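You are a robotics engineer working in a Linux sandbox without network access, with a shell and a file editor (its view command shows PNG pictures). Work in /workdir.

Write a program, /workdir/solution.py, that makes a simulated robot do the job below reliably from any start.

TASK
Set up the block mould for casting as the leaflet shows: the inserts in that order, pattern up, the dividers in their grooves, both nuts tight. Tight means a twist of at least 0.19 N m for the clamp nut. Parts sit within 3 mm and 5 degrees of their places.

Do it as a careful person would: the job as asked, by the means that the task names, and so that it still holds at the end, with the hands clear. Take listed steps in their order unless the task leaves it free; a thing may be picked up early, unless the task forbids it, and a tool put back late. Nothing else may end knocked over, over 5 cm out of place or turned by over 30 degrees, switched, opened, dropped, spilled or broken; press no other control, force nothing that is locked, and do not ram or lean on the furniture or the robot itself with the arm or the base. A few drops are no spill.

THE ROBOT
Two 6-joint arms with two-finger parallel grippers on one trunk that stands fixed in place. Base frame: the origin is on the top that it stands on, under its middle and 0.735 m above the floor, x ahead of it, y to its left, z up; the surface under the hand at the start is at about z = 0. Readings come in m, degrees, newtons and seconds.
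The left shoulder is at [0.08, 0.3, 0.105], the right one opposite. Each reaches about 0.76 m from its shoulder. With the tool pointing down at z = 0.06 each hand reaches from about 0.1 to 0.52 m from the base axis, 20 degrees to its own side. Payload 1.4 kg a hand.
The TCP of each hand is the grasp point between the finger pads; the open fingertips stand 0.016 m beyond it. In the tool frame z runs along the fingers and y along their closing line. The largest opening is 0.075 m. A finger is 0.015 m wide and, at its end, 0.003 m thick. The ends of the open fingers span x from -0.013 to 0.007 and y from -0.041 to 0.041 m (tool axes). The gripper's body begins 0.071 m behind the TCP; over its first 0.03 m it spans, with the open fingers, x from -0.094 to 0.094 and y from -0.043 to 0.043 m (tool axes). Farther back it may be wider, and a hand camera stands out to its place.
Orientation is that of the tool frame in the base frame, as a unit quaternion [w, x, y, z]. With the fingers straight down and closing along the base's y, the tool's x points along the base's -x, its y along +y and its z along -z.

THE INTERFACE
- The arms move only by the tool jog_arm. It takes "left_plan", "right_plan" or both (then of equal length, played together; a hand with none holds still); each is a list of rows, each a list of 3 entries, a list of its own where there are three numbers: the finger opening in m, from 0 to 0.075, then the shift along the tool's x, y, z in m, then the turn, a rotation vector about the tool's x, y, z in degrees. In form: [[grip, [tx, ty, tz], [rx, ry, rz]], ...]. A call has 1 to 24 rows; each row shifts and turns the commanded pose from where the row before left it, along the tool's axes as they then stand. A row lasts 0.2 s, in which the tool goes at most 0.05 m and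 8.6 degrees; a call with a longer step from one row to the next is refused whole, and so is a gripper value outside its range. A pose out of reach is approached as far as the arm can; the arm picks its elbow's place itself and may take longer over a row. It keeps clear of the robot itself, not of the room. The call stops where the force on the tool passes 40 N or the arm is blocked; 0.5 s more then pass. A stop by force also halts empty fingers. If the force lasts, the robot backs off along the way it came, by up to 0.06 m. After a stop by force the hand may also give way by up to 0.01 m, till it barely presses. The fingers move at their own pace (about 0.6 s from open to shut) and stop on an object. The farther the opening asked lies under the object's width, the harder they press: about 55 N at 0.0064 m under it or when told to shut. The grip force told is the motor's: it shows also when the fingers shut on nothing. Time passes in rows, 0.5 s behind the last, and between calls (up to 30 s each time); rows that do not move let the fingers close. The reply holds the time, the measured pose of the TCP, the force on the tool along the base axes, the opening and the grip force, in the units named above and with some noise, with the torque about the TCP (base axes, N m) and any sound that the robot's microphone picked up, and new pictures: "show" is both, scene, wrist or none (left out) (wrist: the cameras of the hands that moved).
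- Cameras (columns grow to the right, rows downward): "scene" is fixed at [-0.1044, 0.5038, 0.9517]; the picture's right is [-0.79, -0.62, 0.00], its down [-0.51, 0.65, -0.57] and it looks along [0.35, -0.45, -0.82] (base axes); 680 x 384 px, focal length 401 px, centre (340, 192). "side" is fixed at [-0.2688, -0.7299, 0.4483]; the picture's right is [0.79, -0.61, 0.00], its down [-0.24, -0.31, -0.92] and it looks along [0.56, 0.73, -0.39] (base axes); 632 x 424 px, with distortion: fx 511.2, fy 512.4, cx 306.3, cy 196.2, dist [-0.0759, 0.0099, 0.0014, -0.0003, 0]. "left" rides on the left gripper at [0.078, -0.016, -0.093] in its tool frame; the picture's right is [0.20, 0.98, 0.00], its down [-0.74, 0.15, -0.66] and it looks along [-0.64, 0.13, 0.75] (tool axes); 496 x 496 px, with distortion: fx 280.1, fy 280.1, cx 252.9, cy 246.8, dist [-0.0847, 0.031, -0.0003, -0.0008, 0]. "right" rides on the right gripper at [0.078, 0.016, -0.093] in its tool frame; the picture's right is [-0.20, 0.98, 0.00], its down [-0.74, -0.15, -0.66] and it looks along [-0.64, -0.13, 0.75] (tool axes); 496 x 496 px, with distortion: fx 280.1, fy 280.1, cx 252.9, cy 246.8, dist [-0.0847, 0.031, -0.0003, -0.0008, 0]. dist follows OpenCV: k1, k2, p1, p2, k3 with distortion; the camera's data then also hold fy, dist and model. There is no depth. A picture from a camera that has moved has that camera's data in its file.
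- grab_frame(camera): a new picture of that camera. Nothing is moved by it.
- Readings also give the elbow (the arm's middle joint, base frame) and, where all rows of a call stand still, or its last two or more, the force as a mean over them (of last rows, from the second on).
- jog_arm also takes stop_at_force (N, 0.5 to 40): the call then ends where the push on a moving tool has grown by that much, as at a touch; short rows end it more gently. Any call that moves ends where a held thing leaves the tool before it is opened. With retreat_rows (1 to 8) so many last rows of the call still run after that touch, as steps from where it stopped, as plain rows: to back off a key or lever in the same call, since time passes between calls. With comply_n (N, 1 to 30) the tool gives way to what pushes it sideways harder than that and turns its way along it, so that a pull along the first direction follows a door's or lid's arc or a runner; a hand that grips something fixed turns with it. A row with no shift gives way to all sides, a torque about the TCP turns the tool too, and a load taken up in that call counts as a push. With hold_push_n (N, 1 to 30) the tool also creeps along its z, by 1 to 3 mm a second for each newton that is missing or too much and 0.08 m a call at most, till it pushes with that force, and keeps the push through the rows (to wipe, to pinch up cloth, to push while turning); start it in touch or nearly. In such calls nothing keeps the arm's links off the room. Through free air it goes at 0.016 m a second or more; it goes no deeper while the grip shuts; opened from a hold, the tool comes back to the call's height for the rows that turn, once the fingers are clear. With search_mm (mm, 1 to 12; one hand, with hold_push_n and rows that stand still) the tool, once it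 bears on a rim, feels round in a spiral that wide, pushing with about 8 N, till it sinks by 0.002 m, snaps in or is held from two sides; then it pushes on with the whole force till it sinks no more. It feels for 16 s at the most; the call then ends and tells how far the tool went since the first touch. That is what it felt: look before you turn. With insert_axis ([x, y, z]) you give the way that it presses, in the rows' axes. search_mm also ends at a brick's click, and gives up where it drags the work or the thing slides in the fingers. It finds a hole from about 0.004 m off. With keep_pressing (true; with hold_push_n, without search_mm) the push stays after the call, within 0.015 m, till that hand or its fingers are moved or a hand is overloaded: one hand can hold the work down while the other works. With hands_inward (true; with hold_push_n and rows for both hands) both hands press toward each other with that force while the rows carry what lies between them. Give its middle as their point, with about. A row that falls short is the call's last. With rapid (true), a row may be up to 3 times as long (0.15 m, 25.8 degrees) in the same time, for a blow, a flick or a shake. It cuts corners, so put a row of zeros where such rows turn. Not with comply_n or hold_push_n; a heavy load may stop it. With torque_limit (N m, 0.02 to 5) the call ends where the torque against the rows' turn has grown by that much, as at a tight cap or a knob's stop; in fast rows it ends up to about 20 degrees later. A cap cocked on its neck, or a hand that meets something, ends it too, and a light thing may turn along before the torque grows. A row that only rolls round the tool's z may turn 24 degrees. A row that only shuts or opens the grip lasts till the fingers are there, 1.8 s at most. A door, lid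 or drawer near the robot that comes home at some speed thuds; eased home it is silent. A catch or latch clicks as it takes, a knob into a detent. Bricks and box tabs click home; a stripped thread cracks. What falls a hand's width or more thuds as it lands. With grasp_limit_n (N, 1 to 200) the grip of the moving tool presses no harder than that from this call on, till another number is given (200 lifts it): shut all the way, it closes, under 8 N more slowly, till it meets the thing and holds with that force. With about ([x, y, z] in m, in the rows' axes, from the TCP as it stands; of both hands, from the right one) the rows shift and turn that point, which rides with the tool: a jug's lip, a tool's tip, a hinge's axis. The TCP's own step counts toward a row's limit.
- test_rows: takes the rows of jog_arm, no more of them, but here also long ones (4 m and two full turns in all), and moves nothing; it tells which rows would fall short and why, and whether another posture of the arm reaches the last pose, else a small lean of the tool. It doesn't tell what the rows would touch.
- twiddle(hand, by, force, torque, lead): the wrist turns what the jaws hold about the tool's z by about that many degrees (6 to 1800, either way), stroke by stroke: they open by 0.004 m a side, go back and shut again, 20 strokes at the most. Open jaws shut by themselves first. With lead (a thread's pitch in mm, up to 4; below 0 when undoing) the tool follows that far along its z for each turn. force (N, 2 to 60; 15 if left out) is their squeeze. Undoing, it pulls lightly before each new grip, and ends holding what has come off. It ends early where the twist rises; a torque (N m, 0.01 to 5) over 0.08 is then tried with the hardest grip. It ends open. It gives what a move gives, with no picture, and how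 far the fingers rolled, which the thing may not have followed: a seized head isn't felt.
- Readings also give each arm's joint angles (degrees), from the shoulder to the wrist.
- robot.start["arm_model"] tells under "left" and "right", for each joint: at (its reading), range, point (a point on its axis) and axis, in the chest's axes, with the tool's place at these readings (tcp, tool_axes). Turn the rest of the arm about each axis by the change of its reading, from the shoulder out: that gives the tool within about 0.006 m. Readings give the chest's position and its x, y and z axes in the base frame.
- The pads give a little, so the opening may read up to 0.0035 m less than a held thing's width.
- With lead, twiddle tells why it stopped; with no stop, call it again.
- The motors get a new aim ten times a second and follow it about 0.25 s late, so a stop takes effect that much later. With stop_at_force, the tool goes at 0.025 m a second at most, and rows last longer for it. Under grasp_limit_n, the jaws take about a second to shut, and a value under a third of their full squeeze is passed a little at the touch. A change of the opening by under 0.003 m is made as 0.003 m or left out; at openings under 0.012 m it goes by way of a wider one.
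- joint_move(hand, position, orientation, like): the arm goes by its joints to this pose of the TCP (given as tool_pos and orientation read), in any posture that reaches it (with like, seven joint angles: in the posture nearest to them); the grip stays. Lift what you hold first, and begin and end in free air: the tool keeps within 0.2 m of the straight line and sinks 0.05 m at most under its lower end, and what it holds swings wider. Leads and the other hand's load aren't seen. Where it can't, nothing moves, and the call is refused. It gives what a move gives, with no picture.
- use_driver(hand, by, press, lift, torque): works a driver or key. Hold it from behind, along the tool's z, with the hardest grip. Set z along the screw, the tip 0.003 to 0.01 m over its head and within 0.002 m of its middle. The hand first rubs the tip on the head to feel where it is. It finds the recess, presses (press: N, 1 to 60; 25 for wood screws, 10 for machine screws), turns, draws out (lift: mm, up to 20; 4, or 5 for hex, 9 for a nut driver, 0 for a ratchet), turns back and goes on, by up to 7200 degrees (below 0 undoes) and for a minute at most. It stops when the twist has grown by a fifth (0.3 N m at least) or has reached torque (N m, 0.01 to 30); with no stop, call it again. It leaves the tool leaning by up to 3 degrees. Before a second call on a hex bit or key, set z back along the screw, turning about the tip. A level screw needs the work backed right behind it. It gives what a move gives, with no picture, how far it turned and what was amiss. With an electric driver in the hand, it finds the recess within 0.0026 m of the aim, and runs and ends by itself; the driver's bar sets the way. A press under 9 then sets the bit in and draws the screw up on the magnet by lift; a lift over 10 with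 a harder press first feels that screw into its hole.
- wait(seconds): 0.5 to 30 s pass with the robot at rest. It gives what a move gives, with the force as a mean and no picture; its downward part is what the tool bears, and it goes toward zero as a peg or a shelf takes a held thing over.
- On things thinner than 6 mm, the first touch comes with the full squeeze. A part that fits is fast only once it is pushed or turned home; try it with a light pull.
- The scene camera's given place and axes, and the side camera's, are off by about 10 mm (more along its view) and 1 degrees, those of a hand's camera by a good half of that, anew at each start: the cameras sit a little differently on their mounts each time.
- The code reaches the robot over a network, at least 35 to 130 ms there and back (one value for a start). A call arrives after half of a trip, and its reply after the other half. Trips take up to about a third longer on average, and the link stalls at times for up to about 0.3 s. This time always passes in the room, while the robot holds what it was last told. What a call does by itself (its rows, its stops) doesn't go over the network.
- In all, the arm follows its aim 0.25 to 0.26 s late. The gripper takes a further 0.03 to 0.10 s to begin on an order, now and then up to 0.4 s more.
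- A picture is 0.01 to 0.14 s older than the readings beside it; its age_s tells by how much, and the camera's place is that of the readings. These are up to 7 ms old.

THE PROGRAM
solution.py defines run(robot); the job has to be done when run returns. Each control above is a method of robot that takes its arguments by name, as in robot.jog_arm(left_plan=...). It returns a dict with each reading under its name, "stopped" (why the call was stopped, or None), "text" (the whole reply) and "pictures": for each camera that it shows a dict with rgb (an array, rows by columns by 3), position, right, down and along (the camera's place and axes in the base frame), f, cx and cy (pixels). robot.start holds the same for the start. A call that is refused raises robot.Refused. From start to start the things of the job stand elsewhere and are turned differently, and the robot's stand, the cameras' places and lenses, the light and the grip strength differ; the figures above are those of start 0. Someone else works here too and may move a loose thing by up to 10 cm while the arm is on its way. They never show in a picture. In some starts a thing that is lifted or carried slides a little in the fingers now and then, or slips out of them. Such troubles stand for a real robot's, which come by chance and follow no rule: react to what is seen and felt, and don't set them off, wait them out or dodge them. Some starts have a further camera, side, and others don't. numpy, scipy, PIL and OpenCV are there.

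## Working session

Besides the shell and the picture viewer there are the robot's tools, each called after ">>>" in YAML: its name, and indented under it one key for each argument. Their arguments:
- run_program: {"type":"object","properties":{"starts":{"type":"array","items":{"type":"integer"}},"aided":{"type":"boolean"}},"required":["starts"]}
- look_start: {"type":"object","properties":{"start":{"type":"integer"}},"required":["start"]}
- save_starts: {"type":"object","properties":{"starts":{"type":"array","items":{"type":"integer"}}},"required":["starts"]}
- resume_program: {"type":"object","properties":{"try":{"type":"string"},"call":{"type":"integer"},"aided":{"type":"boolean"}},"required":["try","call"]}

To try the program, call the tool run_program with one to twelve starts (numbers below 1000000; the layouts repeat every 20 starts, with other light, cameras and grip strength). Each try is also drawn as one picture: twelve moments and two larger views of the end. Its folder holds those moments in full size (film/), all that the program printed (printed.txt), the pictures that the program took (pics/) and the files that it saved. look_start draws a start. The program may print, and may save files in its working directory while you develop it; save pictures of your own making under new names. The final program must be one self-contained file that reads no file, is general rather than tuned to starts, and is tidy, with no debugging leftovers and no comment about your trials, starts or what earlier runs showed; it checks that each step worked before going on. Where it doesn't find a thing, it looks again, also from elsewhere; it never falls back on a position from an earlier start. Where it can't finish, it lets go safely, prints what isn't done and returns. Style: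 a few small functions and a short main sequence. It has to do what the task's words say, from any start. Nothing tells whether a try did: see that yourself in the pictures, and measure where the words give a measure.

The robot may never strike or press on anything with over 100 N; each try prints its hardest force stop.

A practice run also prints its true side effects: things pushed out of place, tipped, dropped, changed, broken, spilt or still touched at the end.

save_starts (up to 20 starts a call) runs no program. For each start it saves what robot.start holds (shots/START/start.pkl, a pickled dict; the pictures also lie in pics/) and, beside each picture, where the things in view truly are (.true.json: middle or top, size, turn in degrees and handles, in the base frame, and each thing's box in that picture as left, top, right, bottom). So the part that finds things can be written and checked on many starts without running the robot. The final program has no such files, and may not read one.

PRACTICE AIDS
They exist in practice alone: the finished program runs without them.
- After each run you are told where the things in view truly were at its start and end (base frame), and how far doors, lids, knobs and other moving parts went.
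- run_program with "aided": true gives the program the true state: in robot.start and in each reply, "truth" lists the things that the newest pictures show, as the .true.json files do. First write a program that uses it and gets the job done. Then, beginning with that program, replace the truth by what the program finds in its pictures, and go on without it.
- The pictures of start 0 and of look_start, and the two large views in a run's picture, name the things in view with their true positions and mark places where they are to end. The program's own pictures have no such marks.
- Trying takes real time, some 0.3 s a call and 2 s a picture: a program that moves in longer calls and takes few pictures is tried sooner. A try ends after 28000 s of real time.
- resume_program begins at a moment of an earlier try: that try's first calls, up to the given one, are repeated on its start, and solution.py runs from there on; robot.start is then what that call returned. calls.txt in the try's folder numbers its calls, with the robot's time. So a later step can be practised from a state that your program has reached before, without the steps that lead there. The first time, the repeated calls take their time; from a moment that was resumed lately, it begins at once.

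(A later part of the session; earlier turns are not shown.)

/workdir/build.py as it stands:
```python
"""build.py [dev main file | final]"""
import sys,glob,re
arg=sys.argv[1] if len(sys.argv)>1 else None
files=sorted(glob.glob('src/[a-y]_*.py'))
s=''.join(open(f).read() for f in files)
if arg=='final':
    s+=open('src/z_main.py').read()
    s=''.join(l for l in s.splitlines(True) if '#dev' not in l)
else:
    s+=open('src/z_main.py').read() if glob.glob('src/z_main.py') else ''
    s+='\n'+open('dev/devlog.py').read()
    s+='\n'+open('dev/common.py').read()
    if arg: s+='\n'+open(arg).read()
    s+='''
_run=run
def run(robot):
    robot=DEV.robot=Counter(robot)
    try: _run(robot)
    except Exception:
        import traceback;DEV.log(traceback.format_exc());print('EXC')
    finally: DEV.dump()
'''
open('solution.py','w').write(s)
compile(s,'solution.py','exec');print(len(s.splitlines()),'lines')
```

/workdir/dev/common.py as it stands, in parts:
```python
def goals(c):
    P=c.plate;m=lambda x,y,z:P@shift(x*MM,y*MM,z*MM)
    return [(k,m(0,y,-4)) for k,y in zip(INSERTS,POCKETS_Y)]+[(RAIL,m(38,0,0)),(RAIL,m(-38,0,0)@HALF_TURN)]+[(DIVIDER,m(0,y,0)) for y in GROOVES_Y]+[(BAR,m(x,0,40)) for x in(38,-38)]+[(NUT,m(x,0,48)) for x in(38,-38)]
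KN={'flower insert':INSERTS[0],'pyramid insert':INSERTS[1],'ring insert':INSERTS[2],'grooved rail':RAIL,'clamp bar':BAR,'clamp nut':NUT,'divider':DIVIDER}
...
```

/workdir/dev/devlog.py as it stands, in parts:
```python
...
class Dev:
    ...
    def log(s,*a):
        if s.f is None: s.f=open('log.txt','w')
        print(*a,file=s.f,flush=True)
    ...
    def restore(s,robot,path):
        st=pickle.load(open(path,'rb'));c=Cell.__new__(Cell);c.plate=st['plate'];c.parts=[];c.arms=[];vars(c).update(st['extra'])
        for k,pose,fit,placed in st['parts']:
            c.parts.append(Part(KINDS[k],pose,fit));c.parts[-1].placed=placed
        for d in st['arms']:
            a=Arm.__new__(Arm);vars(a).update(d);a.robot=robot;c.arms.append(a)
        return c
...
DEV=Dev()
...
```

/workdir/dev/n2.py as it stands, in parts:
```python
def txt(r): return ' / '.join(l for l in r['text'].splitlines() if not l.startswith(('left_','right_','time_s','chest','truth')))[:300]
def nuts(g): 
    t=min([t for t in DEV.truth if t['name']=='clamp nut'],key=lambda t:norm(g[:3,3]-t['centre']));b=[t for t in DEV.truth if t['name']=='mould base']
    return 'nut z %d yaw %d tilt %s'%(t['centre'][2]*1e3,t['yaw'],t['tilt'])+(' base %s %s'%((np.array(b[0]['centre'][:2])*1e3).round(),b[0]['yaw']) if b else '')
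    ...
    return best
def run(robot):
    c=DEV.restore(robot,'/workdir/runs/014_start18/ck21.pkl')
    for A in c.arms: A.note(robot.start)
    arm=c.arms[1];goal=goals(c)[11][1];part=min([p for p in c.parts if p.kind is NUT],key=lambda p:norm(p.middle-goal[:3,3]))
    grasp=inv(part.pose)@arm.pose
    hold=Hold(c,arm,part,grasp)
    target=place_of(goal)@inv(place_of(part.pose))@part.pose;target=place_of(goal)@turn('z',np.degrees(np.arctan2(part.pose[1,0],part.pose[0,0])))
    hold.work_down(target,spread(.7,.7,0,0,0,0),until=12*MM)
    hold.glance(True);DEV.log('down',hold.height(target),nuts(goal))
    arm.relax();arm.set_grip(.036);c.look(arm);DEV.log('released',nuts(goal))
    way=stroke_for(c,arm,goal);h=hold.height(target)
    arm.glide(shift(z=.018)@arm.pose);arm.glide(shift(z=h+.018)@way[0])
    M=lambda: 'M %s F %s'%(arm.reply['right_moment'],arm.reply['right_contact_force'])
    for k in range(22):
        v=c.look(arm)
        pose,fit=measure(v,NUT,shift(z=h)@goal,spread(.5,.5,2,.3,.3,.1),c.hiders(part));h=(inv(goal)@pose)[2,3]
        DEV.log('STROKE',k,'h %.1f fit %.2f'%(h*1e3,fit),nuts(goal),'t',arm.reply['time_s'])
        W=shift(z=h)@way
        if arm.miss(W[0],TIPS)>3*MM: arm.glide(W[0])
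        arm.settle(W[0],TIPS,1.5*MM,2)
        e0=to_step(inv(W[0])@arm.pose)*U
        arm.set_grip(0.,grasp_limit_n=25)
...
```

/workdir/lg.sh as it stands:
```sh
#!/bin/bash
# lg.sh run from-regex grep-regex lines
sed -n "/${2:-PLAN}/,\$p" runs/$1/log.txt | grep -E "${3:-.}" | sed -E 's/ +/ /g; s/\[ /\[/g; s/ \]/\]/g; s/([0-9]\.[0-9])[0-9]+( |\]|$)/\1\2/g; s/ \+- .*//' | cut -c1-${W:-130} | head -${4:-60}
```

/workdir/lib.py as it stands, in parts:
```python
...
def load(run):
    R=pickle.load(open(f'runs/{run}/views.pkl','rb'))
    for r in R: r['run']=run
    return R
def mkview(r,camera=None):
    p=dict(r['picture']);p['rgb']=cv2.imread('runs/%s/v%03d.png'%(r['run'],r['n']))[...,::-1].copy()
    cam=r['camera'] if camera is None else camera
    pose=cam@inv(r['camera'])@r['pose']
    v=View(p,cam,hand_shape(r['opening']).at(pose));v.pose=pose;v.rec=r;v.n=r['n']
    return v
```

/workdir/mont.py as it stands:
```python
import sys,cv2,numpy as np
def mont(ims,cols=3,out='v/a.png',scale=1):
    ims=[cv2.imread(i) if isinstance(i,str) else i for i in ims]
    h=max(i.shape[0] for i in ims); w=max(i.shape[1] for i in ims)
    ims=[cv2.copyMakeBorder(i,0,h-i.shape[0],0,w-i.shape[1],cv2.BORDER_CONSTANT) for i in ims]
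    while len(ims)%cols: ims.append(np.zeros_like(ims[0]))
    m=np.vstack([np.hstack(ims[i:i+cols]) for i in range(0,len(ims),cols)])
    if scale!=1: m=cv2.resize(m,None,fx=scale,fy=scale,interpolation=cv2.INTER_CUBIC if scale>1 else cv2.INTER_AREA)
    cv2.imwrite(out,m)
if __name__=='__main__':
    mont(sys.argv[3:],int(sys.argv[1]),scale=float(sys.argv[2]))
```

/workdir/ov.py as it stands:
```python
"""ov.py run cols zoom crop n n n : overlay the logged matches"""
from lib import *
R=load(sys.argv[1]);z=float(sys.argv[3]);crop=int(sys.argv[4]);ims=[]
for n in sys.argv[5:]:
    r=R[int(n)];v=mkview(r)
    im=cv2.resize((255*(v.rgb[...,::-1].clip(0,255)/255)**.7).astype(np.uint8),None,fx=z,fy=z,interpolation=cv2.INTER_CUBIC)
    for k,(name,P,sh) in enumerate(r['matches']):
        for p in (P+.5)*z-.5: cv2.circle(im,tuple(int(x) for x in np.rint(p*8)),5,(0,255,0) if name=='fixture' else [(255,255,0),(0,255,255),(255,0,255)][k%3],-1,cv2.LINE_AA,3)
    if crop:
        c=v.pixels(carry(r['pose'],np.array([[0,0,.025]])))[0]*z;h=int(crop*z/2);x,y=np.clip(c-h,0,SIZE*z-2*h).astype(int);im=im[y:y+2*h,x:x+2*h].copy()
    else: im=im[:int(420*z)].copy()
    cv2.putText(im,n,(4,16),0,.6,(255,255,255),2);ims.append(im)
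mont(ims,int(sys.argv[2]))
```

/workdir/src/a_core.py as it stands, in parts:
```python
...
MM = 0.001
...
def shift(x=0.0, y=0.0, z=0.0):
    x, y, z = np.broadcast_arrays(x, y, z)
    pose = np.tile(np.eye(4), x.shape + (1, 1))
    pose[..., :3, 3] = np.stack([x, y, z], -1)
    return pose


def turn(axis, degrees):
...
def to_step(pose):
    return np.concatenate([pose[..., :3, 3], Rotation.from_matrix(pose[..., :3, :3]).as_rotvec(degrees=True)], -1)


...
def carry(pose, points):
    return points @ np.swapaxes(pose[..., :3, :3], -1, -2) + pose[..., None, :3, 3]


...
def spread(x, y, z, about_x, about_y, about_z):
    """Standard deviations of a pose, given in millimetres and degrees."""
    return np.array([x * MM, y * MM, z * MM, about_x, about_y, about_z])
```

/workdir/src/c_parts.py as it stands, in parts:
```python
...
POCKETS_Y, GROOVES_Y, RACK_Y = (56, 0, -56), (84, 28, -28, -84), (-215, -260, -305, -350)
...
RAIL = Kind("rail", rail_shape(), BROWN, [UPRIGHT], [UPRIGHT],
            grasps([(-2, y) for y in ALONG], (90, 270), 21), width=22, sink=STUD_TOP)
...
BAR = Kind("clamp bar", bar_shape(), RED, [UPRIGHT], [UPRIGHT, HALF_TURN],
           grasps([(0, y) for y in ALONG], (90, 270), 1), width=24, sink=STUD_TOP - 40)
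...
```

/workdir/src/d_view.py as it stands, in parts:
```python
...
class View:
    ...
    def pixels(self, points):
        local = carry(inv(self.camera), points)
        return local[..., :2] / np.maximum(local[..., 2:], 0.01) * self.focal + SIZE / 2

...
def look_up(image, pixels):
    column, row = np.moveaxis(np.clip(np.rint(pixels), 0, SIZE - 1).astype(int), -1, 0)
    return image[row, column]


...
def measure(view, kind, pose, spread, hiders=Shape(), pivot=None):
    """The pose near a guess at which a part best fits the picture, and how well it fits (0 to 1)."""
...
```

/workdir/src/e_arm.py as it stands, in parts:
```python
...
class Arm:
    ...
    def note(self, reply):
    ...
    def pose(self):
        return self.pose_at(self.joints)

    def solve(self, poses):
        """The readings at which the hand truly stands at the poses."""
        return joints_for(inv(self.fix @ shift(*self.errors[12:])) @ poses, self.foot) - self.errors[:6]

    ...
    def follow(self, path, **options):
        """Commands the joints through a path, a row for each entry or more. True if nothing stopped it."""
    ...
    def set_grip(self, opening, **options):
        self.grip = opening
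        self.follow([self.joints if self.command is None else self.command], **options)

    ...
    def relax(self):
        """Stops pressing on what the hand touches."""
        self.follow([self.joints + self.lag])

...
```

View /workdir/v/a.png

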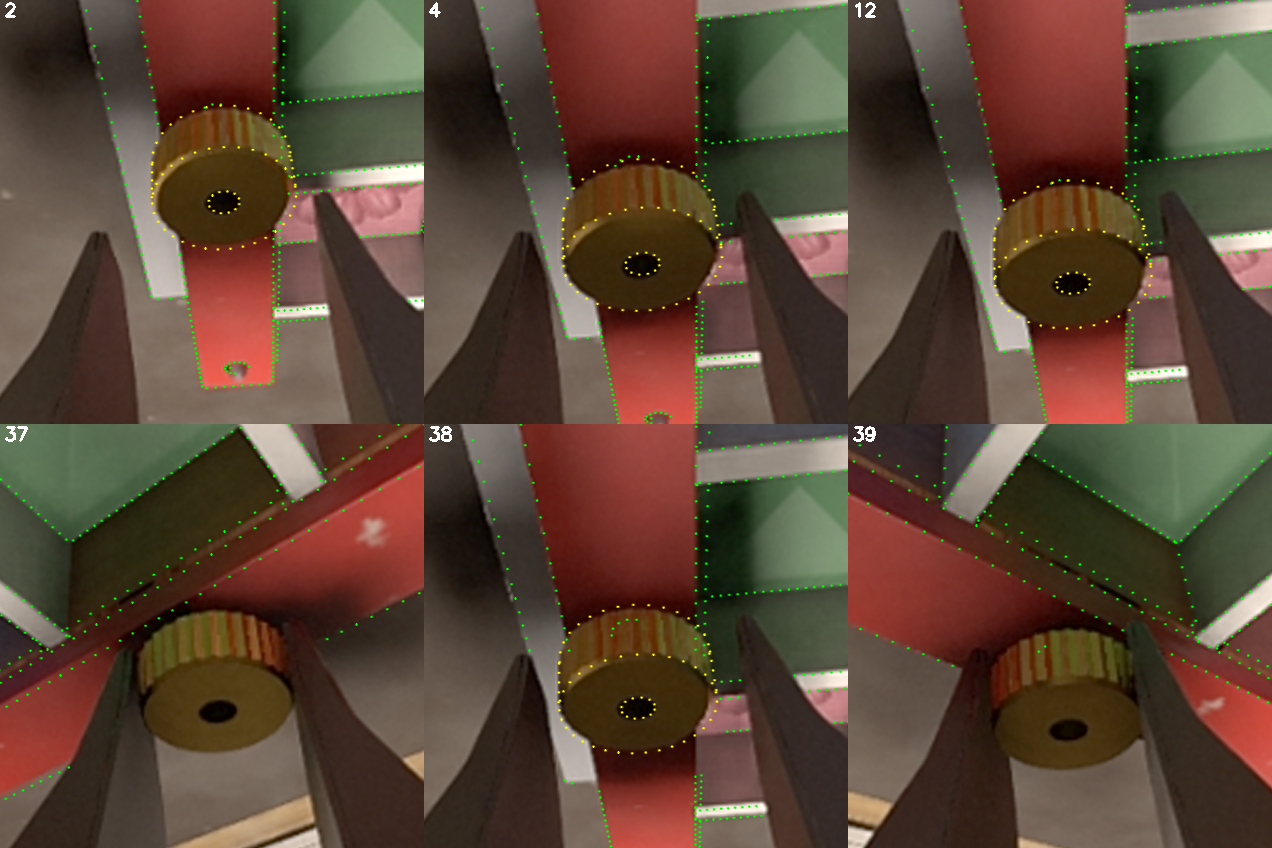

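```bash
cd /workdir && python3 - <<'EOF'
s=open('dev/n2.py').read()
s=s[:s.index('def run(robot)')]+'''
def run(robot):
    c=DEV.restore(robot,'/workdir/runs/015_start18/ck153.pkl')
    for A in c.arms: A.note(robot.start)
    arm=c.arms[1];goal=goals(c)[11][1]
    arm.set_grip(0.,grasp_limit_n=200)
    p0=arm.pose
    for k in range(1,26):
        p=goal@turn('z',-2.*k)@inv(goal)@p0
        arm.follow([arm.solve(p)+arm.lag]*3)
        r=arm.reply;robot.grab_frame(camera='right')
        DEV.log(2*k,'hand',round(to_step(inv(goal)@arm.pose@inv(p0)@goal)[5],1),'M',r['right_moment'],'F',r['right_contact_force'],round(arm.opening*1e3,1),r['right_gripper_force'],nuts(goal),txt(r)[60:])
    arm.relax();arm.set_grip(.04);robot.grab_frame(camera='right');DEV.log(nuts(goal))
'''
open('dev/n3.py','w').write(s)
EOF
python3 build.py dev/n3.py
```

```text
1204 lines
```

>>> resume_program:
  try: "015_start18"
  call: 554
  aided: true

```text
start 18: the program ran to its end; ended at 1125 s after 55 calls; force stops 0; side effects: none; picture: runs/016_start18/film.png
truly, at the start (base frame, m): flower insert middle [0.245, 0.142, 0.019], turned -133.0 degrees; pyramid insert middle [0.235, 0.307, 0.019], turned 173.0 degrees; ring insert middle [0.249, 0.032, 0.019], turned -107.0 degrees; grooved rail middle [0.402, 0.255, 0.029], turned -89.0 degrees; clamp bar middle [0.43, -0.34, 0.021], turned -91.0 degrees; grooved rail middle [0.503, 0.225, 0.029], turned 54.0 degrees; clamp bar middle [0.49, -0.34, 0.021], turned -89.0 degrees; divider middle [0.31, -0.255, 0.029], turned -90.0 degrees; divider middle [0.31, -0.3, 0.029], turned -90.0 degrees; divider middle [0.31, -0.345, 0.029], turned -90.0 degrees; divider middle [0.31, -0.39, 0.029], turned -90.0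 degrees; clamp nut middle [0.179, -0.131, 0.008], turned -146.0 degrees; clamp nut middle [0.375, -0.387, 0.017], turned 150.0 degrees; block mould work board middle [0.4, -0.04, 0.011], turned -90.0 degrees; mould base middle [0.38, -0.04, 0.045], turned -90.0 degrees; leaflet middle [0.711, -0.063, 0.133], turned -89.0 degrees
truly, at the end (base frame, m): flower insert middle [0.379, 0.016, 0.027], turned 178.0 degrees; pyramid insert middle [0.377, -0.041, 0.027], turned 88.0 degrees; ring insert middle [0.375, -0.096, 0.027], turned -92.0 degrees; grooved rail middle [0.413, -0.041, 0.042], turned 88.0 degrees; clamp bar middle [0.415, -0.04, 0.066], turned 88.0 degrees; grooved rail middle [0.34, -0.039, 0.042], turned -92.0 degrees; clamp bar middle [0.339, -0.039, 0.066], turned 88.0 degrees; divider middle [0.379, 0.044, 0.042], turned -92.0 degrees; divider middle [0.378, -0.012, 0.042], turned -92.0 degrees; divider middle [0.377, -0.068, 0.042], turned -92.0 degrees; divider middle [0.374, -0.124, 0.042], turned -92.0 degrees; clamp nut middle [0.415, -0.041, 0.078], turned 98.0 degrees; clamp nut middle [0.375, -0.387, 0.017], turned 150.0 degrees; mould base middle [0.377, -0.04, 0.045], turned -92.0 degrees; block mould work board middle [0.4, -0.04, 0.011], turned -90.0 degrees; leaflet middle [0.711, -0.063, 0.133], turned -89.0 degrees
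```

```bash
cd /workdir && cut -c1-220 runs/016_start18/log.txt
```

```text
2 hand -0.4 M [-0.24, 0.19, 0.03] F [2.9, 2.0, 1.0] 24.3 52.5 nut z 78 yaw 114 tilt 0 base [379. -41.] -90.0 0.0]
4 hand -1.3 M [-0.32, 0.08, 0.17] F [3.5, 2.5, 0.9] 24.3 52.4 nut z 78 yaw 113 tilt 0 base [379. -41.] -90.0 0.0]
6 hand -3.2 M [-0.22, 0.02, 0.2] F [1.6, 1.2, -0.6] 24.3 51.6 nut z 78 yaw 111 tilt 0 base [379. -41.] -90.0 0.0]
8 hand -5.0 M [-0.14, 0.05, 0.19] F [0.5, 0.6, -0.1] 24.3 52.2 nut z 78 yaw 109 tilt 0 base [379. -41.] -90.0 0.0]
10 hand -7.2 M [-0.3, 0.16, 0.17] F [1.6, -0.8, -0.2] 24.3 52.3 nut z 78 yaw 107 tilt 0 base [379. -41.] -90.0 0.0]
12 hand -9.0 M [-0.17, 0.06, 0.25] F [0.9, 0.3, 0.2] 24.3 52.1 nut z 78 yaw 106 tilt 0 base [379. -41.] -90.0 0.0]
14 hand -9.2 M [-0.05, -0.05, 0.5] F [0.6, -0.1, -0.1] 24.3 52.5 nut z 78 yaw 105 tilt 0 base [379. -41.] -90.0 0.0]
16 hand -10.2 M [-0.04, 0.01, 0.68] F [2.5, 0.1, -0.2] 24.3 52.8 nut z 78 yaw 105 tilt 0 base [379. -41.] -90.0 0.0]
18 hand -11.6 M [-0.13, -0.02, 0.83] F [1.0, 0.4, -0.6] 24.3 52.9 nut z 78 yaw 105 tilt 0 base [379. -41.] -90.0 0.0]
20 hand -13.3 M [0.0, -0.03, 0.8] F [-0.2, -0.7, 0.4] 24.3 53.5 nut z 78 yaw 104 tilt 0 base [379. -41.] -90.0 0.0]
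22 hand -15.4 M [0.0, -0.05, 0.83] F [0.0, -0.5, -0.5] 24.3 53.6 nut z 78 yaw 102 tilt 0 base [379. -41.] -90.0 0.0]
24 hand -17.4 M [-0.16, 0.02, 0.8] F [2.7, 0.8, -0.1] 24.6 54.1 nut z 78 yaw 100 tilt 0 base [379. -41.] -90.0 0.0]
26 hand -18.8 M [-0.08, -0.1, 0.86] F [0.0, -1.1, 0.6] 24.6 54.1 nut z 78 yaw 100 tilt 0 base [379. -41.] -90.0 0.0]
28 hand -21.2 M [0.23, -0.15, 0.87] F [1.2, -1.5, 0.5] 24.6 53.7 nut z 78 yaw 98 tilt 0 base [377. -40.] -92.0 0.0]
30 hand -22.9 M [-0.19, -0.13, 0.88] F [1.5, 0.4, 0.8] 24.9 53.7 nut z 78 yaw 98 tilt 0 base [377. -40.] -92.0 0.0]
32 hand -25.3 M [-0.23, -0.14, 0.78] F [-0.1, 0.2, 0.0] 25.2 53.9 nut z 78 yaw 98 tilt 0 base [377. -40.] -92.0 0.0]
34 hand -27.5 M [-0.33, -0.17, 0.75] F [0.2, 0.4, 0.4] 25.5 54.1 nut z 78 yaw 98 tilt 0 base [377. -40.] -92.0 .0]
36 hand -30.4 M [-0.13, -0.09, 0.63] F [1.0, -0.1, 0.1] 25.5 54.5 nut z 78 yaw 98 tilt 0 base [377. -40.] -92.0 .0]
38 hand -33.0 M [-0.11, -0.12, 0.57] F [0.4, -0.2, 0.9] 25.8 54.3 nut z 78 yaw 98 tilt 0 base [377. -40.] -92.0 .0]
40 hand -35.9 M [-0.03, -0.08, 0.48] F [-0.2, 0.1, 0.3] 25.8 54.0 nut z 78 yaw 98 tilt 0 base [377. -40.] -92.0 .0]
42 hand -38.0 M [-0.12, -0.08, 0.45] F [-0.2, -1.1, 0.3] 25.8 53.0 nut z 78 yaw 98 tilt 0 base [377. -40.] -92.0 .0]
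44 hand -40.0 M [-0.09, -0.13, 0.47] F [0.8, -0.6, 0.0] 25.8 54.2 nut z 78 yaw 98 tilt 0 base [377. -40.] -92.0 .0]
46 hand -42.7 M [-0.19, -0.06, 0.32] F [1.0, 0.4, 0.2] 25.8 53.6 nut z 78 yaw 98 tilt 0 base [377. -40.] -92.0 .0]
48 hand -44.5 M [-0.3, -0.17, 0.28] F [1.7, -0.9, -0.3] 25.8 54.1 nut z 78 yaw 98 tilt 0 base [377. -40.] -92.0 .0]
50 hand -47.2 M [-0.23, -0.03, 0.22] F [1.1, 0.3, 0.3] 25.5 54.2 nut z 78 yaw 98 tilt 0 base [377. -40.] -92.0 .0]
nut z 78 yaw 98 tilt 0 base [377. -40.] -92.0
```

```bash
cd /workdir && for s in 3 17; do W=150 ./lg.sh 013_start$s "PLAN rail" "PLAN| rail |pick fit|held fit|closed" 14; done
```

```text
PLAN rail 1.4 left [-2. 4.6 37.5 119.8 119.8 -14.7]
 v37 rail n195 0.7 [3.5 5.5 0.3 0.8 -0.2 -0.1]
 v37 rail n197 0.7 [3.4 5.7 0.5 0.8 -0.3 -0.1]
 pick fit 0.7 TRUE [-1.9 -6.4 -0.5] tilt 0 dyaw 0.2
 closed 0.0 51.5 [0.4 0. -0.4 -0. -0.1 0.]
 v38 rail n133 0.7 [-1.3 0.2 -0.3 -0.0 0.1 0.4]
 v38 rail n133 0.7 [-1.3 0.2 -0.3 -0.0 0.1 0.4]
 held fit 0.7 0.7 [-0.9 0.2 -0.8 -0.0 0. 0.4] TRUE [-1.9 -5.4 -1.7] tilt 0 dyaw 0.4
 v39 rail n142 0.7 [-1.4 0.1 -0.1 -0. 0.1 0.5]
 v39 rail n149 0.7 [-1.5 0.1 -0.0 0.0 0.1 0.5]
 held fit 0.7 0.7 [-1.0 0.1 -0.5 -0. 0.0 0.5] TRUE [2.0 0.8 0.4] tilt 1 dyaw 0.2
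 v40 rail n145 0.7 [-1.4 0.0 -0.1 0.0 0.2 0.5]
 v40 rail n144 0.7 [-2.0 0.1 0.2 0.1 0.1 0.5]
 held fit 0.7 0.7 [-1.0 0.1 -0.5 0.0 0.1 0.5] TRUE [0.9 0.3 -0.2] tilt 1 dyaw -0.1
PLAN rail 1.4 left [-2. 4.6 37.5 119.8 119.8 -14.7]
 v29 rail n204 0.7 [5.5 1.8 0.8 -0.8 -0.3 -0.1]
 v29 rail n183 0.6 [5.5 -1.2 -0.2 0.2 0.3 0.1]
 pick fit 0.7 TRUE [5.7 1.1 -0.8] tilt 0 dyaw 0.1
 closed 0.0 55.9 [2.6 0. 3.4 -0. 0.4 -0.]
 v30 rail n175 0.8 [-1.3 -0.1 0.3 0.1 -1.0 0.4]
 v30 rail n170 0.8 [-1.0 -0.0 0.8 0.1 -0.4 0.3]
 held fit 0.8 0.8 [1.3 -0.0 3.8 0.1 -0.6 0.4] TRUE [4.0 -0.7 -0.5] tilt 0 dyaw 0.6
 v31 rail n170 0.8 [-1.2 -0.0 0.4 0.0 -1.1 0.3]
 v31 rail n191 0.8 [-8.9 -0.0 2.6 0.1 -1.0 0.3]
 held fit 0.8 0.8 [1.4 0.0 4.0 0.0 -0.7 0.3] TRUE [1.2 -7.5 1.8] tilt 0 dyaw 0.2
 v32 rail n166 0.8 [-1.2 -0.0 0.4 0.1 -1.1 0.3]
 v32 rail n146 0.7 [-0.3 0.2 2.6 0.1 0.7 0.0]
 held fit 0.8 0.7 [1.4 0.0 4.0 0.1 -0.6 0.3] TRUE [0.8 -6.7 1.6] tilt 1 dyaw 0.0
```

```bash
cd /workdir && python3 ov.py 013_start17 3 1.0 0 29 30 31 && cp v/a.png v/b.png && python3 ov.py 013_start3 3 1.0 0 37 38 39 && python3 -c "
import cv2,numpy as np
cv2.imwrite('v/a.png',np.vstack([cv2.imread('v/b.png'),cv2.imread('v/a.png')]))"
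```

```text
(no output)
```

View /workdir/v/a.png

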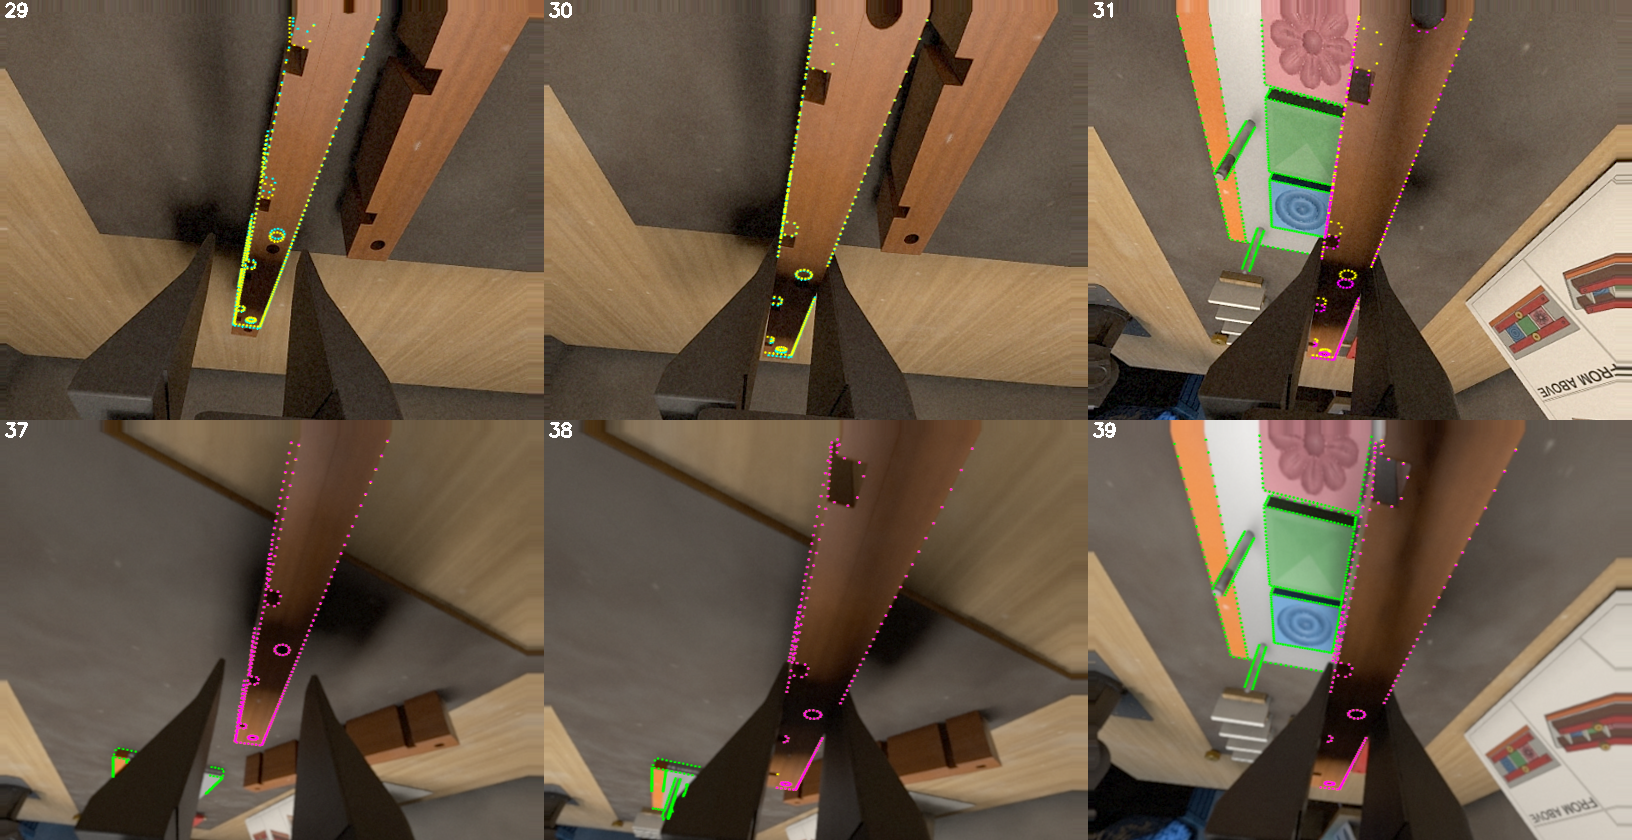

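```bash
cd /workdir && cat tb4.py; W=150 ./lg.sh 013_start3 "PLAN rail" "down|off|RETRY|held|TROU|jog" 40
```

```text
from lib import *
exec(open('dev/common.py').read())
DEV.quiet=True
# rails and bars seen from the grasp approach: sensitivity to the starting guess
rng=np.random.default_rng(1)
for run in ('012_start3','012_start17','012_start18'):
    R=load(run)
    for r in R:
        nm=[m[0] for m in r['matches'] if m[0] in('rail','clamp bar','divider')]
        if not nm or not r['truth']: continue
        k={'rail':RAIL,'clamp bar':BAR,'divider':DIVIDER}[nm[0]]
        if abs(r['opening']-k.width-.018)>.002: continue
        t=min((t for t in r['truth'] if KN.get(t['name']) is k),key=lambda t:norm(t['centre']-r['pose'][:3,3]),default=None)
        if t is None: continue
        pose=shift(*t['centre'])@turn('z',t['yaw']+(-90 if k is RAIL else 90))@inv(k.middle)
        v=mkview(r);E=[];t0=time.time()
        for i in range(8):
            g=pose@from_step(rng.normal(size=6)*spread(3,3,1,0,0,1))
            p,fit=measure(v,k,g,spread(5,5,2,.7,.7,2));E.append(np.r_[to_step(inv(pose)@p)*U,fit])
        E=np.array(E);print(run[-3:],r['n'],nm[0],np.median(E,0),'max dev',np.abs(E-np.median(E,0)).max(0)[[0,1,2,6]],'%.2f'%((time.time()-t0)/8))
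 held fit 0.7 0.7 [-0.9 0.2 -0.8 -0.0 0. 0.4] TRUE [-1.9 -5.4 -1.7] tilt 0 dyaw 0.4
 held fit 0.7 0.7 [-1.0 0.1 -0.5 -0. 0.0 0.5] TRUE [2.0 0.8 0.4] tilt 1 dyaw 0.2
 off [-0.8 -3.0 10.1 -0.6 -0.5 -0.2] 4.7
 held fit 0.7 0.7 [-1.0 0.1 -0.5 0.0 0.1 0.5] TRUE [0.9 0.3 -0.2] tilt 1 dyaw -0.1
 off [0.9 1.9 -3.2 0.6 0.1 0.1] 2.6
 held fit 0.7 0.7 [-1.0 0.1 -0.6 0.0 0.1 0.5] TRUE [1.2 0.9 -0.1] tilt 1 dyaw -0.1
 off [-0.2 0.1 -1.3 0.1 -0.0 0.0] 0.5
 down 0 [2.7 -1.6 58.8 -0.1 -0.2 0.6] [-0.5, -1.7, 0.6]
 down 0 [2.2 -1.0 58.2 -0.6 -0.6 -0.4] [-2.5, 2.1, -0.4]
 down 1 [0.5 -0.1 50.6 -0.0 0.3 0.8] [1.4, -1.0, 2.1]
 down 0 [-0.1 1.0 42.3 0.2 0.4 -0.0] [-2.3, 0.7, -2.5]
 down 0 [-1.6 0.5 36.1 0.2 0.4 0.2] [-1.6, 1.1, -1.6]
 down 0 [-1.9 0.9 28.8 0.5 0.5 0.1] [0.7, -1.9, -0.7]
 down 0 [-2.1 1.5 20.5 0.6 0.6 0.3] [0.9, -1.6, -1.0]
 down 0 [-1.9 0.9 13.6 0.4 0.6 0.1] [-0.3, -1.0, 0.7]
 down 0 [-1.6 0.9 13.1 0.1 0.3 0.3] [1.6, -1.8, 4.1]
 down 1 [-2.3 1.1 4.9 0.1 0.3 0.1] [-1.4, -0.1, -0.1]
 down 0 [-2.0 0.7 -0.2 0.1 0.4 0.2] [0.4, -1.7, 1.4]
 down 0 [-1.9 0.7 -1.0 -0.0 0.1 0.1] [-1.9, 0.8, 1.8]
 held fit 0.6 0.5 [1.0 0.1 2.5 0.2 -0.4 0.2] TRUE [4.5 8.4 0.9] tilt 1 dyaw -0.5
 held fit 0.6 0.5 [-2.0 0.0 1.3 -0.2 1.8 0.2] TRUE [0.6 -11.1 -4.9] tilt 1 dyaw -0.6
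 off [-1.5 -2.1 1.4 -2.9 0.5 0.6] 3.8
 held fit 0.6 0.6 [-2.3 0.0 2.2 -0.2 1.5 0.5] TRUE [1.2 -10.7 -4.1] tilt 2 dyaw -0.4
 off [2.3 0.3 -1.3 0.1 -0.3 -0.5] 3.5
 held fit 0.6 0.6 [-1.9 0.1 1.8 -0.2 1.6 0.2] TRUE [1.1 -11.7 -4.3] tilt 1 dyaw -0.3
 off [0.1 -0.7 -1.1 -0.1 0.1 0.2] 1.1
 down 0 [-1.1 1.0 63.9 0.8 0.7 0.5] [-0.3, 0.4, 0.6]
 down 1 [-0.8 2.6 63.5 1.1 0.9 -0.2] [1.0, 0.4, 4.6]
 down 2 [-0.4 1.9 63.7 1.5 1. 0.0] [1.8, -0.7, 4.9]
 down 3 [0.1 2.7 63.0 1.9 1.1 -0.1] [-1.2, 0.3, 5.1]
RETRY rail TRUE [1. -13. 60.5] tilt 4 dyaw 0.0
 held fit 0.5 0.6 [8.3 0.6 8.4 -0.2 2.5 0.1] TRUE [-0.0 -19.5 5.1] tilt 2 dyaw -0.0
 held fit 0.6 0.6 [9.0 0.6 8.4 -0.2 2.3 0.1] TRUE [-0.0 -20.1 5.3] tilt 2 dyaw -0.1
 off [-0. -9.3 -2.8 -0.5 -0.0 0.0] 9.4
 held fit 0.6 0.6 [9.5 0.6 8.4 -0.2 2.1 0.1] TRUE [0.2 -21.0 5.3] tilt 2 dyaw -0.1
 off [-1.6 -1.0 -2.8 -0.1 -0.4 0.0] 2.2
 held fit 0.6 0.6 [9.6 0.4 8.0 -0.3 6.5 0.1] TRUE [0.2 -21.3 0.8] tilt 0 dyaw -0.1
 off [-0.7 -2.8 0.7 -4.3 -0.0 0.1] 4.1
 held fit 0.5 0.6 [12.9 0.6 11.1 -0.1 3.8 0.1] TRUE [0.1 -22.7 6.5] tilt 4 dyaw -0.1
 off [1.1 0.2 -5.0 2.7 -0.1 0.1] 3.4
```

```bash
cd /workdir && cat > tr1.py <<'EOF'
from lib import *
exec(open('dev/common.py').read())
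DEV.quiet=True
def marks_of(spots,z):
    return np.array([[(x+dx,y-6.5,z),(x+dx,y+dy,z),(x+dx,y+6.5,z)] for x,y in spots for dx in(-1,1) for dy in(-2,0,2)])*MM
RM=marks_of([(0,y) for y in(-101,0,101)]+[(-10,y) for y in GROOVES_Y],40);BM=marks_of([(0,y) for y in(-101,0,101)],8)
def scan(v,M,pose):
    sl=np.arange(-30,30.1,1)*MM
    px=v.pixels(carry(pose@shift(y=sl),M.reshape(-1,3))).reshape(len(sl),-1,3,2)
    T=look_up(cv2.GaussianBlur(v.tones,None,.8),px);seen=look_up(v.free,px).all(-1)
    a,m,b=np.moveaxis(T,2,0)
    con=np.minimum(norm(m-a,axis=-1),norm(m-b,axis=-1))-norm(a-b,axis=-1)/2
    return sl,(np.clip(con,0,.4)*seen).sum(1)
for run in ('012_start3','012_start17','012_start18','013_start3','013_start17','013_start18'):
    R=load(run);n=0
    for r in R:
        nm=[m[0] for m in r['matches'] if m[0] in('rail','clamp bar')]
        if not nm or not r['truth']: continue
        k={'rail':RAIL,'clamp bar':BAR}[nm[0]]
        t=min((t for t in r['truth'] if KN.get(t['name']) is k),key=lambda t:norm(t['centre']-r['pose'][:3,3]),default=None)
        if t is None: continue
        pick=abs(r['opening']-k.width-.018)<.002;n=0 if pick else n+1
        if n>2: continue
        pose=shift(*t['centre'])@turn('z',t['yaw']+(-90 if k is RAIL else 90))@inv(k.middle)
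        v=mkview(r)
        p,fit=measure(v,k,pose,spread(5,5,3,1,1,2))
        sl,sc=scan(v,RM if k is RAIL else BM,p);i=sc.argmax();far=np.abs(sl-sl[i])>.006
        p2,fit2=measure(v,k,p@shift(y=sl[i]),spread(1,1,1,.3,.3,.3))
        print(run[1:3],run[-2:],r['n'],nm[0][:4],'pick' if pick else 'held','fit %.2f dy %.1f | slide %.0f score %.1f second %.1f | fit %.2f dy %.1f'%(fit,(inv(pose)@p)[1,3]*1e3,sl[i]*1e3,sc[i],sc[far].max(),fit2,(inv(pose)@p2)[1,3]*1e3))
EOF
python3 tr1.py
```

```text
12 t3 36 rail pick fit 0.82 dy 8.5 | slide 0 score 12.0 second 2.7 | fit 0.83 dy 8.6
12 t3 37 rail held fit 0.80 dy 8.4 | slide 1 score 6.3 second 3.6 | fit 0.81 dy 8.5
12 t3 38 rail held fit 0.74 dy -4.5 | slide -2 score 2.8 second 2.4 | fit 0.72 dy -6.4
12 t3 47 rail pick fit 0.70 dy 8.5 | slide 1 score 9.6 second 2.7 | fit 0.73 dy 9.0
12 t3 48 rail held fit 0.67 dy 8.4 | slide -1 score 5.6 second 2.5 | fit 0.67 dy 8.3
12 t3 49 rail held fit 0.66 dy -2.2 | slide -2 score 4.2 second 3.8 | fit 0.66 dy -2.2
12 t3 96 clam pick fit 0.84 dy -6.8 | slide 0 score 4.8 second 3.2 | fit 0.84 dy -6.9
12 t3 97 clam held fit 0.91 dy -5.0 | slide 0 score 4.8 second 2.4 | fit 0.91 dy -5.1
12 t3 98 clam held fit 0.93 dy -3.0 | slide 0 score 2.4 second 1.1 | fit 0.93 dy -3.0
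12 17 35 rail pick fit 0.90 dy -5.9 | slide 0 score 14.0 second 2.7 | fit 0.89 dy -5.9
12 17 36 rail held fit 0.94 dy -4.4 | slide 0 score 5.8 second 1.9 | fit 0.94 dy -4.4
12 17 37 rail held fit 0.85 dy -0.2 | slide -1 score 8.0 second 1.8 | fit 0.89 dy -1.4
12 17 43 rail pick fit 0.86 dy -5.2 | slide 0 score 10.9 second 1.8 | fit 0.87 dy -5.2
12 17 44 rail held fit 0.84 dy -2.7 | slide 0 score 10.0 second 1.6 | fit 0.84 dy -2.7
12 17 45 rail held fit 0.72 dy 1.1 | slide 0 score 5.7 second 2.6 | fit 0.71 dy 1.1
12 17 94 clam pick fit 0.88 dy -2.3 | slide -1 score 4.8 second 1.3 | fit 0.83 dy -3.2
12 17 95 clam held fit 0.84 dy 0.1 | slide -1 score 2.7 second 0.3 | fit 0.85 dy -0.7
12 17 96 clam held fit 0.89 dy 5.9 | slide -1 score 3.3 second 0.3 | fit 0.94 dy 3.8
12 17 105 clam pick fit 0.89 dy -8.7 | slide -1 score 4.8 second 0.8 | fit 0.88 dy -9.4
12 17 106 clam held fit 0.80 dy -3.0 | slide 0 score 4.3 second 0.3 | fit 0.82 dy -3.2
12 17 107 clam held fit 0.85 dy -0.7 | slide -1 score 4.4 second 0.8 | fit 0.86 dy -1.7
12 18 33 rail pick fit 0.98 dy -4.4 | slide 0 score 12.0 second 2.4 | fit 0.98 dy -4.4
12 18 34 rail held fit 0.89 dy -6.4 | slide 0 score 8.2 second 0.6 | fit 0.88 dy -6.4
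13 t3 37 rail pick fit 0.80 dy 6.2 | slide 0 score 11.9 second 3.0 | fit 0.80 dy 6.3
13 t3 38 rail held fit 0.80 dy 5.0 | slide 0 score 7.3 second 0.7 | fit 0.80 dy 5.0
13 t3 39 rail held fit 0.81 dy -2.2 | slide 0 score 6.7 second 0.8 | fit 0.82 dy -2.2
13 t3 43 rail pick fit 0.77 dy 5.2 | slide 0 score 5.9 second 2.5 | fit 0.78 dy 5.2
13 t3 44 rail held fit 0.88 dy 4.4 | slide 0 score 9.1 second 2.6 | fit 0.89 dy 4.4
13 t3 45 rail held fit 0.71 dy 2.4 | slide -1 score 7.4 second 1.1 | fit 0.72 dy 2.3
13 17 29 rail pick fit 0.84 dy -11.9 | slide 0 score 8.8 second 2.5 | fit 0.85 dy -11.4
13 17 30 rail held fit 0.87 dy -0.4 | slide -8 score 7.8 second 1.8 | fit 0.94 dy -8.1
13 17 31 rail held fit 0.83 dy -1.0 | slide 2 score 11.3 second 2.5 | fit 0.88 dy 0.6
13 18 28 rail pick fit 0.89 dy -4.9 | slide 0 score 14.1 second 2.1 | fit 0.89 dy -4.9
13 18 29 rail held fit 0.89 dy -5.4 | slide 0 score 10.9 second 1.4 | fit 0.89 dy -5.4
13 18 30 rail held fit 0.86 dy -2.1 | slide 0 score 9.9 second 1.3 | fit 0.86 dy -2.1
13 18 34 rail pick fit 0.91 dy 6.0 | slide 0 score 14.3 second 1.5 | fit 0.91 dy 6.0
13 18 35 rail held fit 0.90 dy 4.5 | slide 0 score 8.0 second 1.8 | fit 0.91 dy 4.5
13 18 36 rail held fit 0.80 dy 11.0 | slide -1 score 8.7 second 1.4 | fit 0.82 dy 9.7
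13 18 79 clam pick fit 0.95 dy -1.0 | slide 0 score 4.8 second 1.1 | fit 0.95 dy -1.0
13 18 80 clam held fit 0.99 dy 0.1 | slide -1 score 3.0 second 0.7 | fit 0.98 dy -0.1
13 18 81 clam held fit 0.94 dy -3.7 | slide -1 score 2.4 second 1.7 | fit 0.96 dy -4.0
13 18 86 clam pick fit 0.97 dy -2.1 | slide -1 score 4.8 second 2.6 | fit 0.97 dy -2.2
13 18 87 clam held fit 0.87 dy -0.8 | slide -8 score 4.8 second 2.4 | fit 0.94 dy -8.0
13 18 88 clam held fit 0.92 dy -2.8 | slide -1 score 2.4 second 1.7 | fit 0.93 dy -1.9
```

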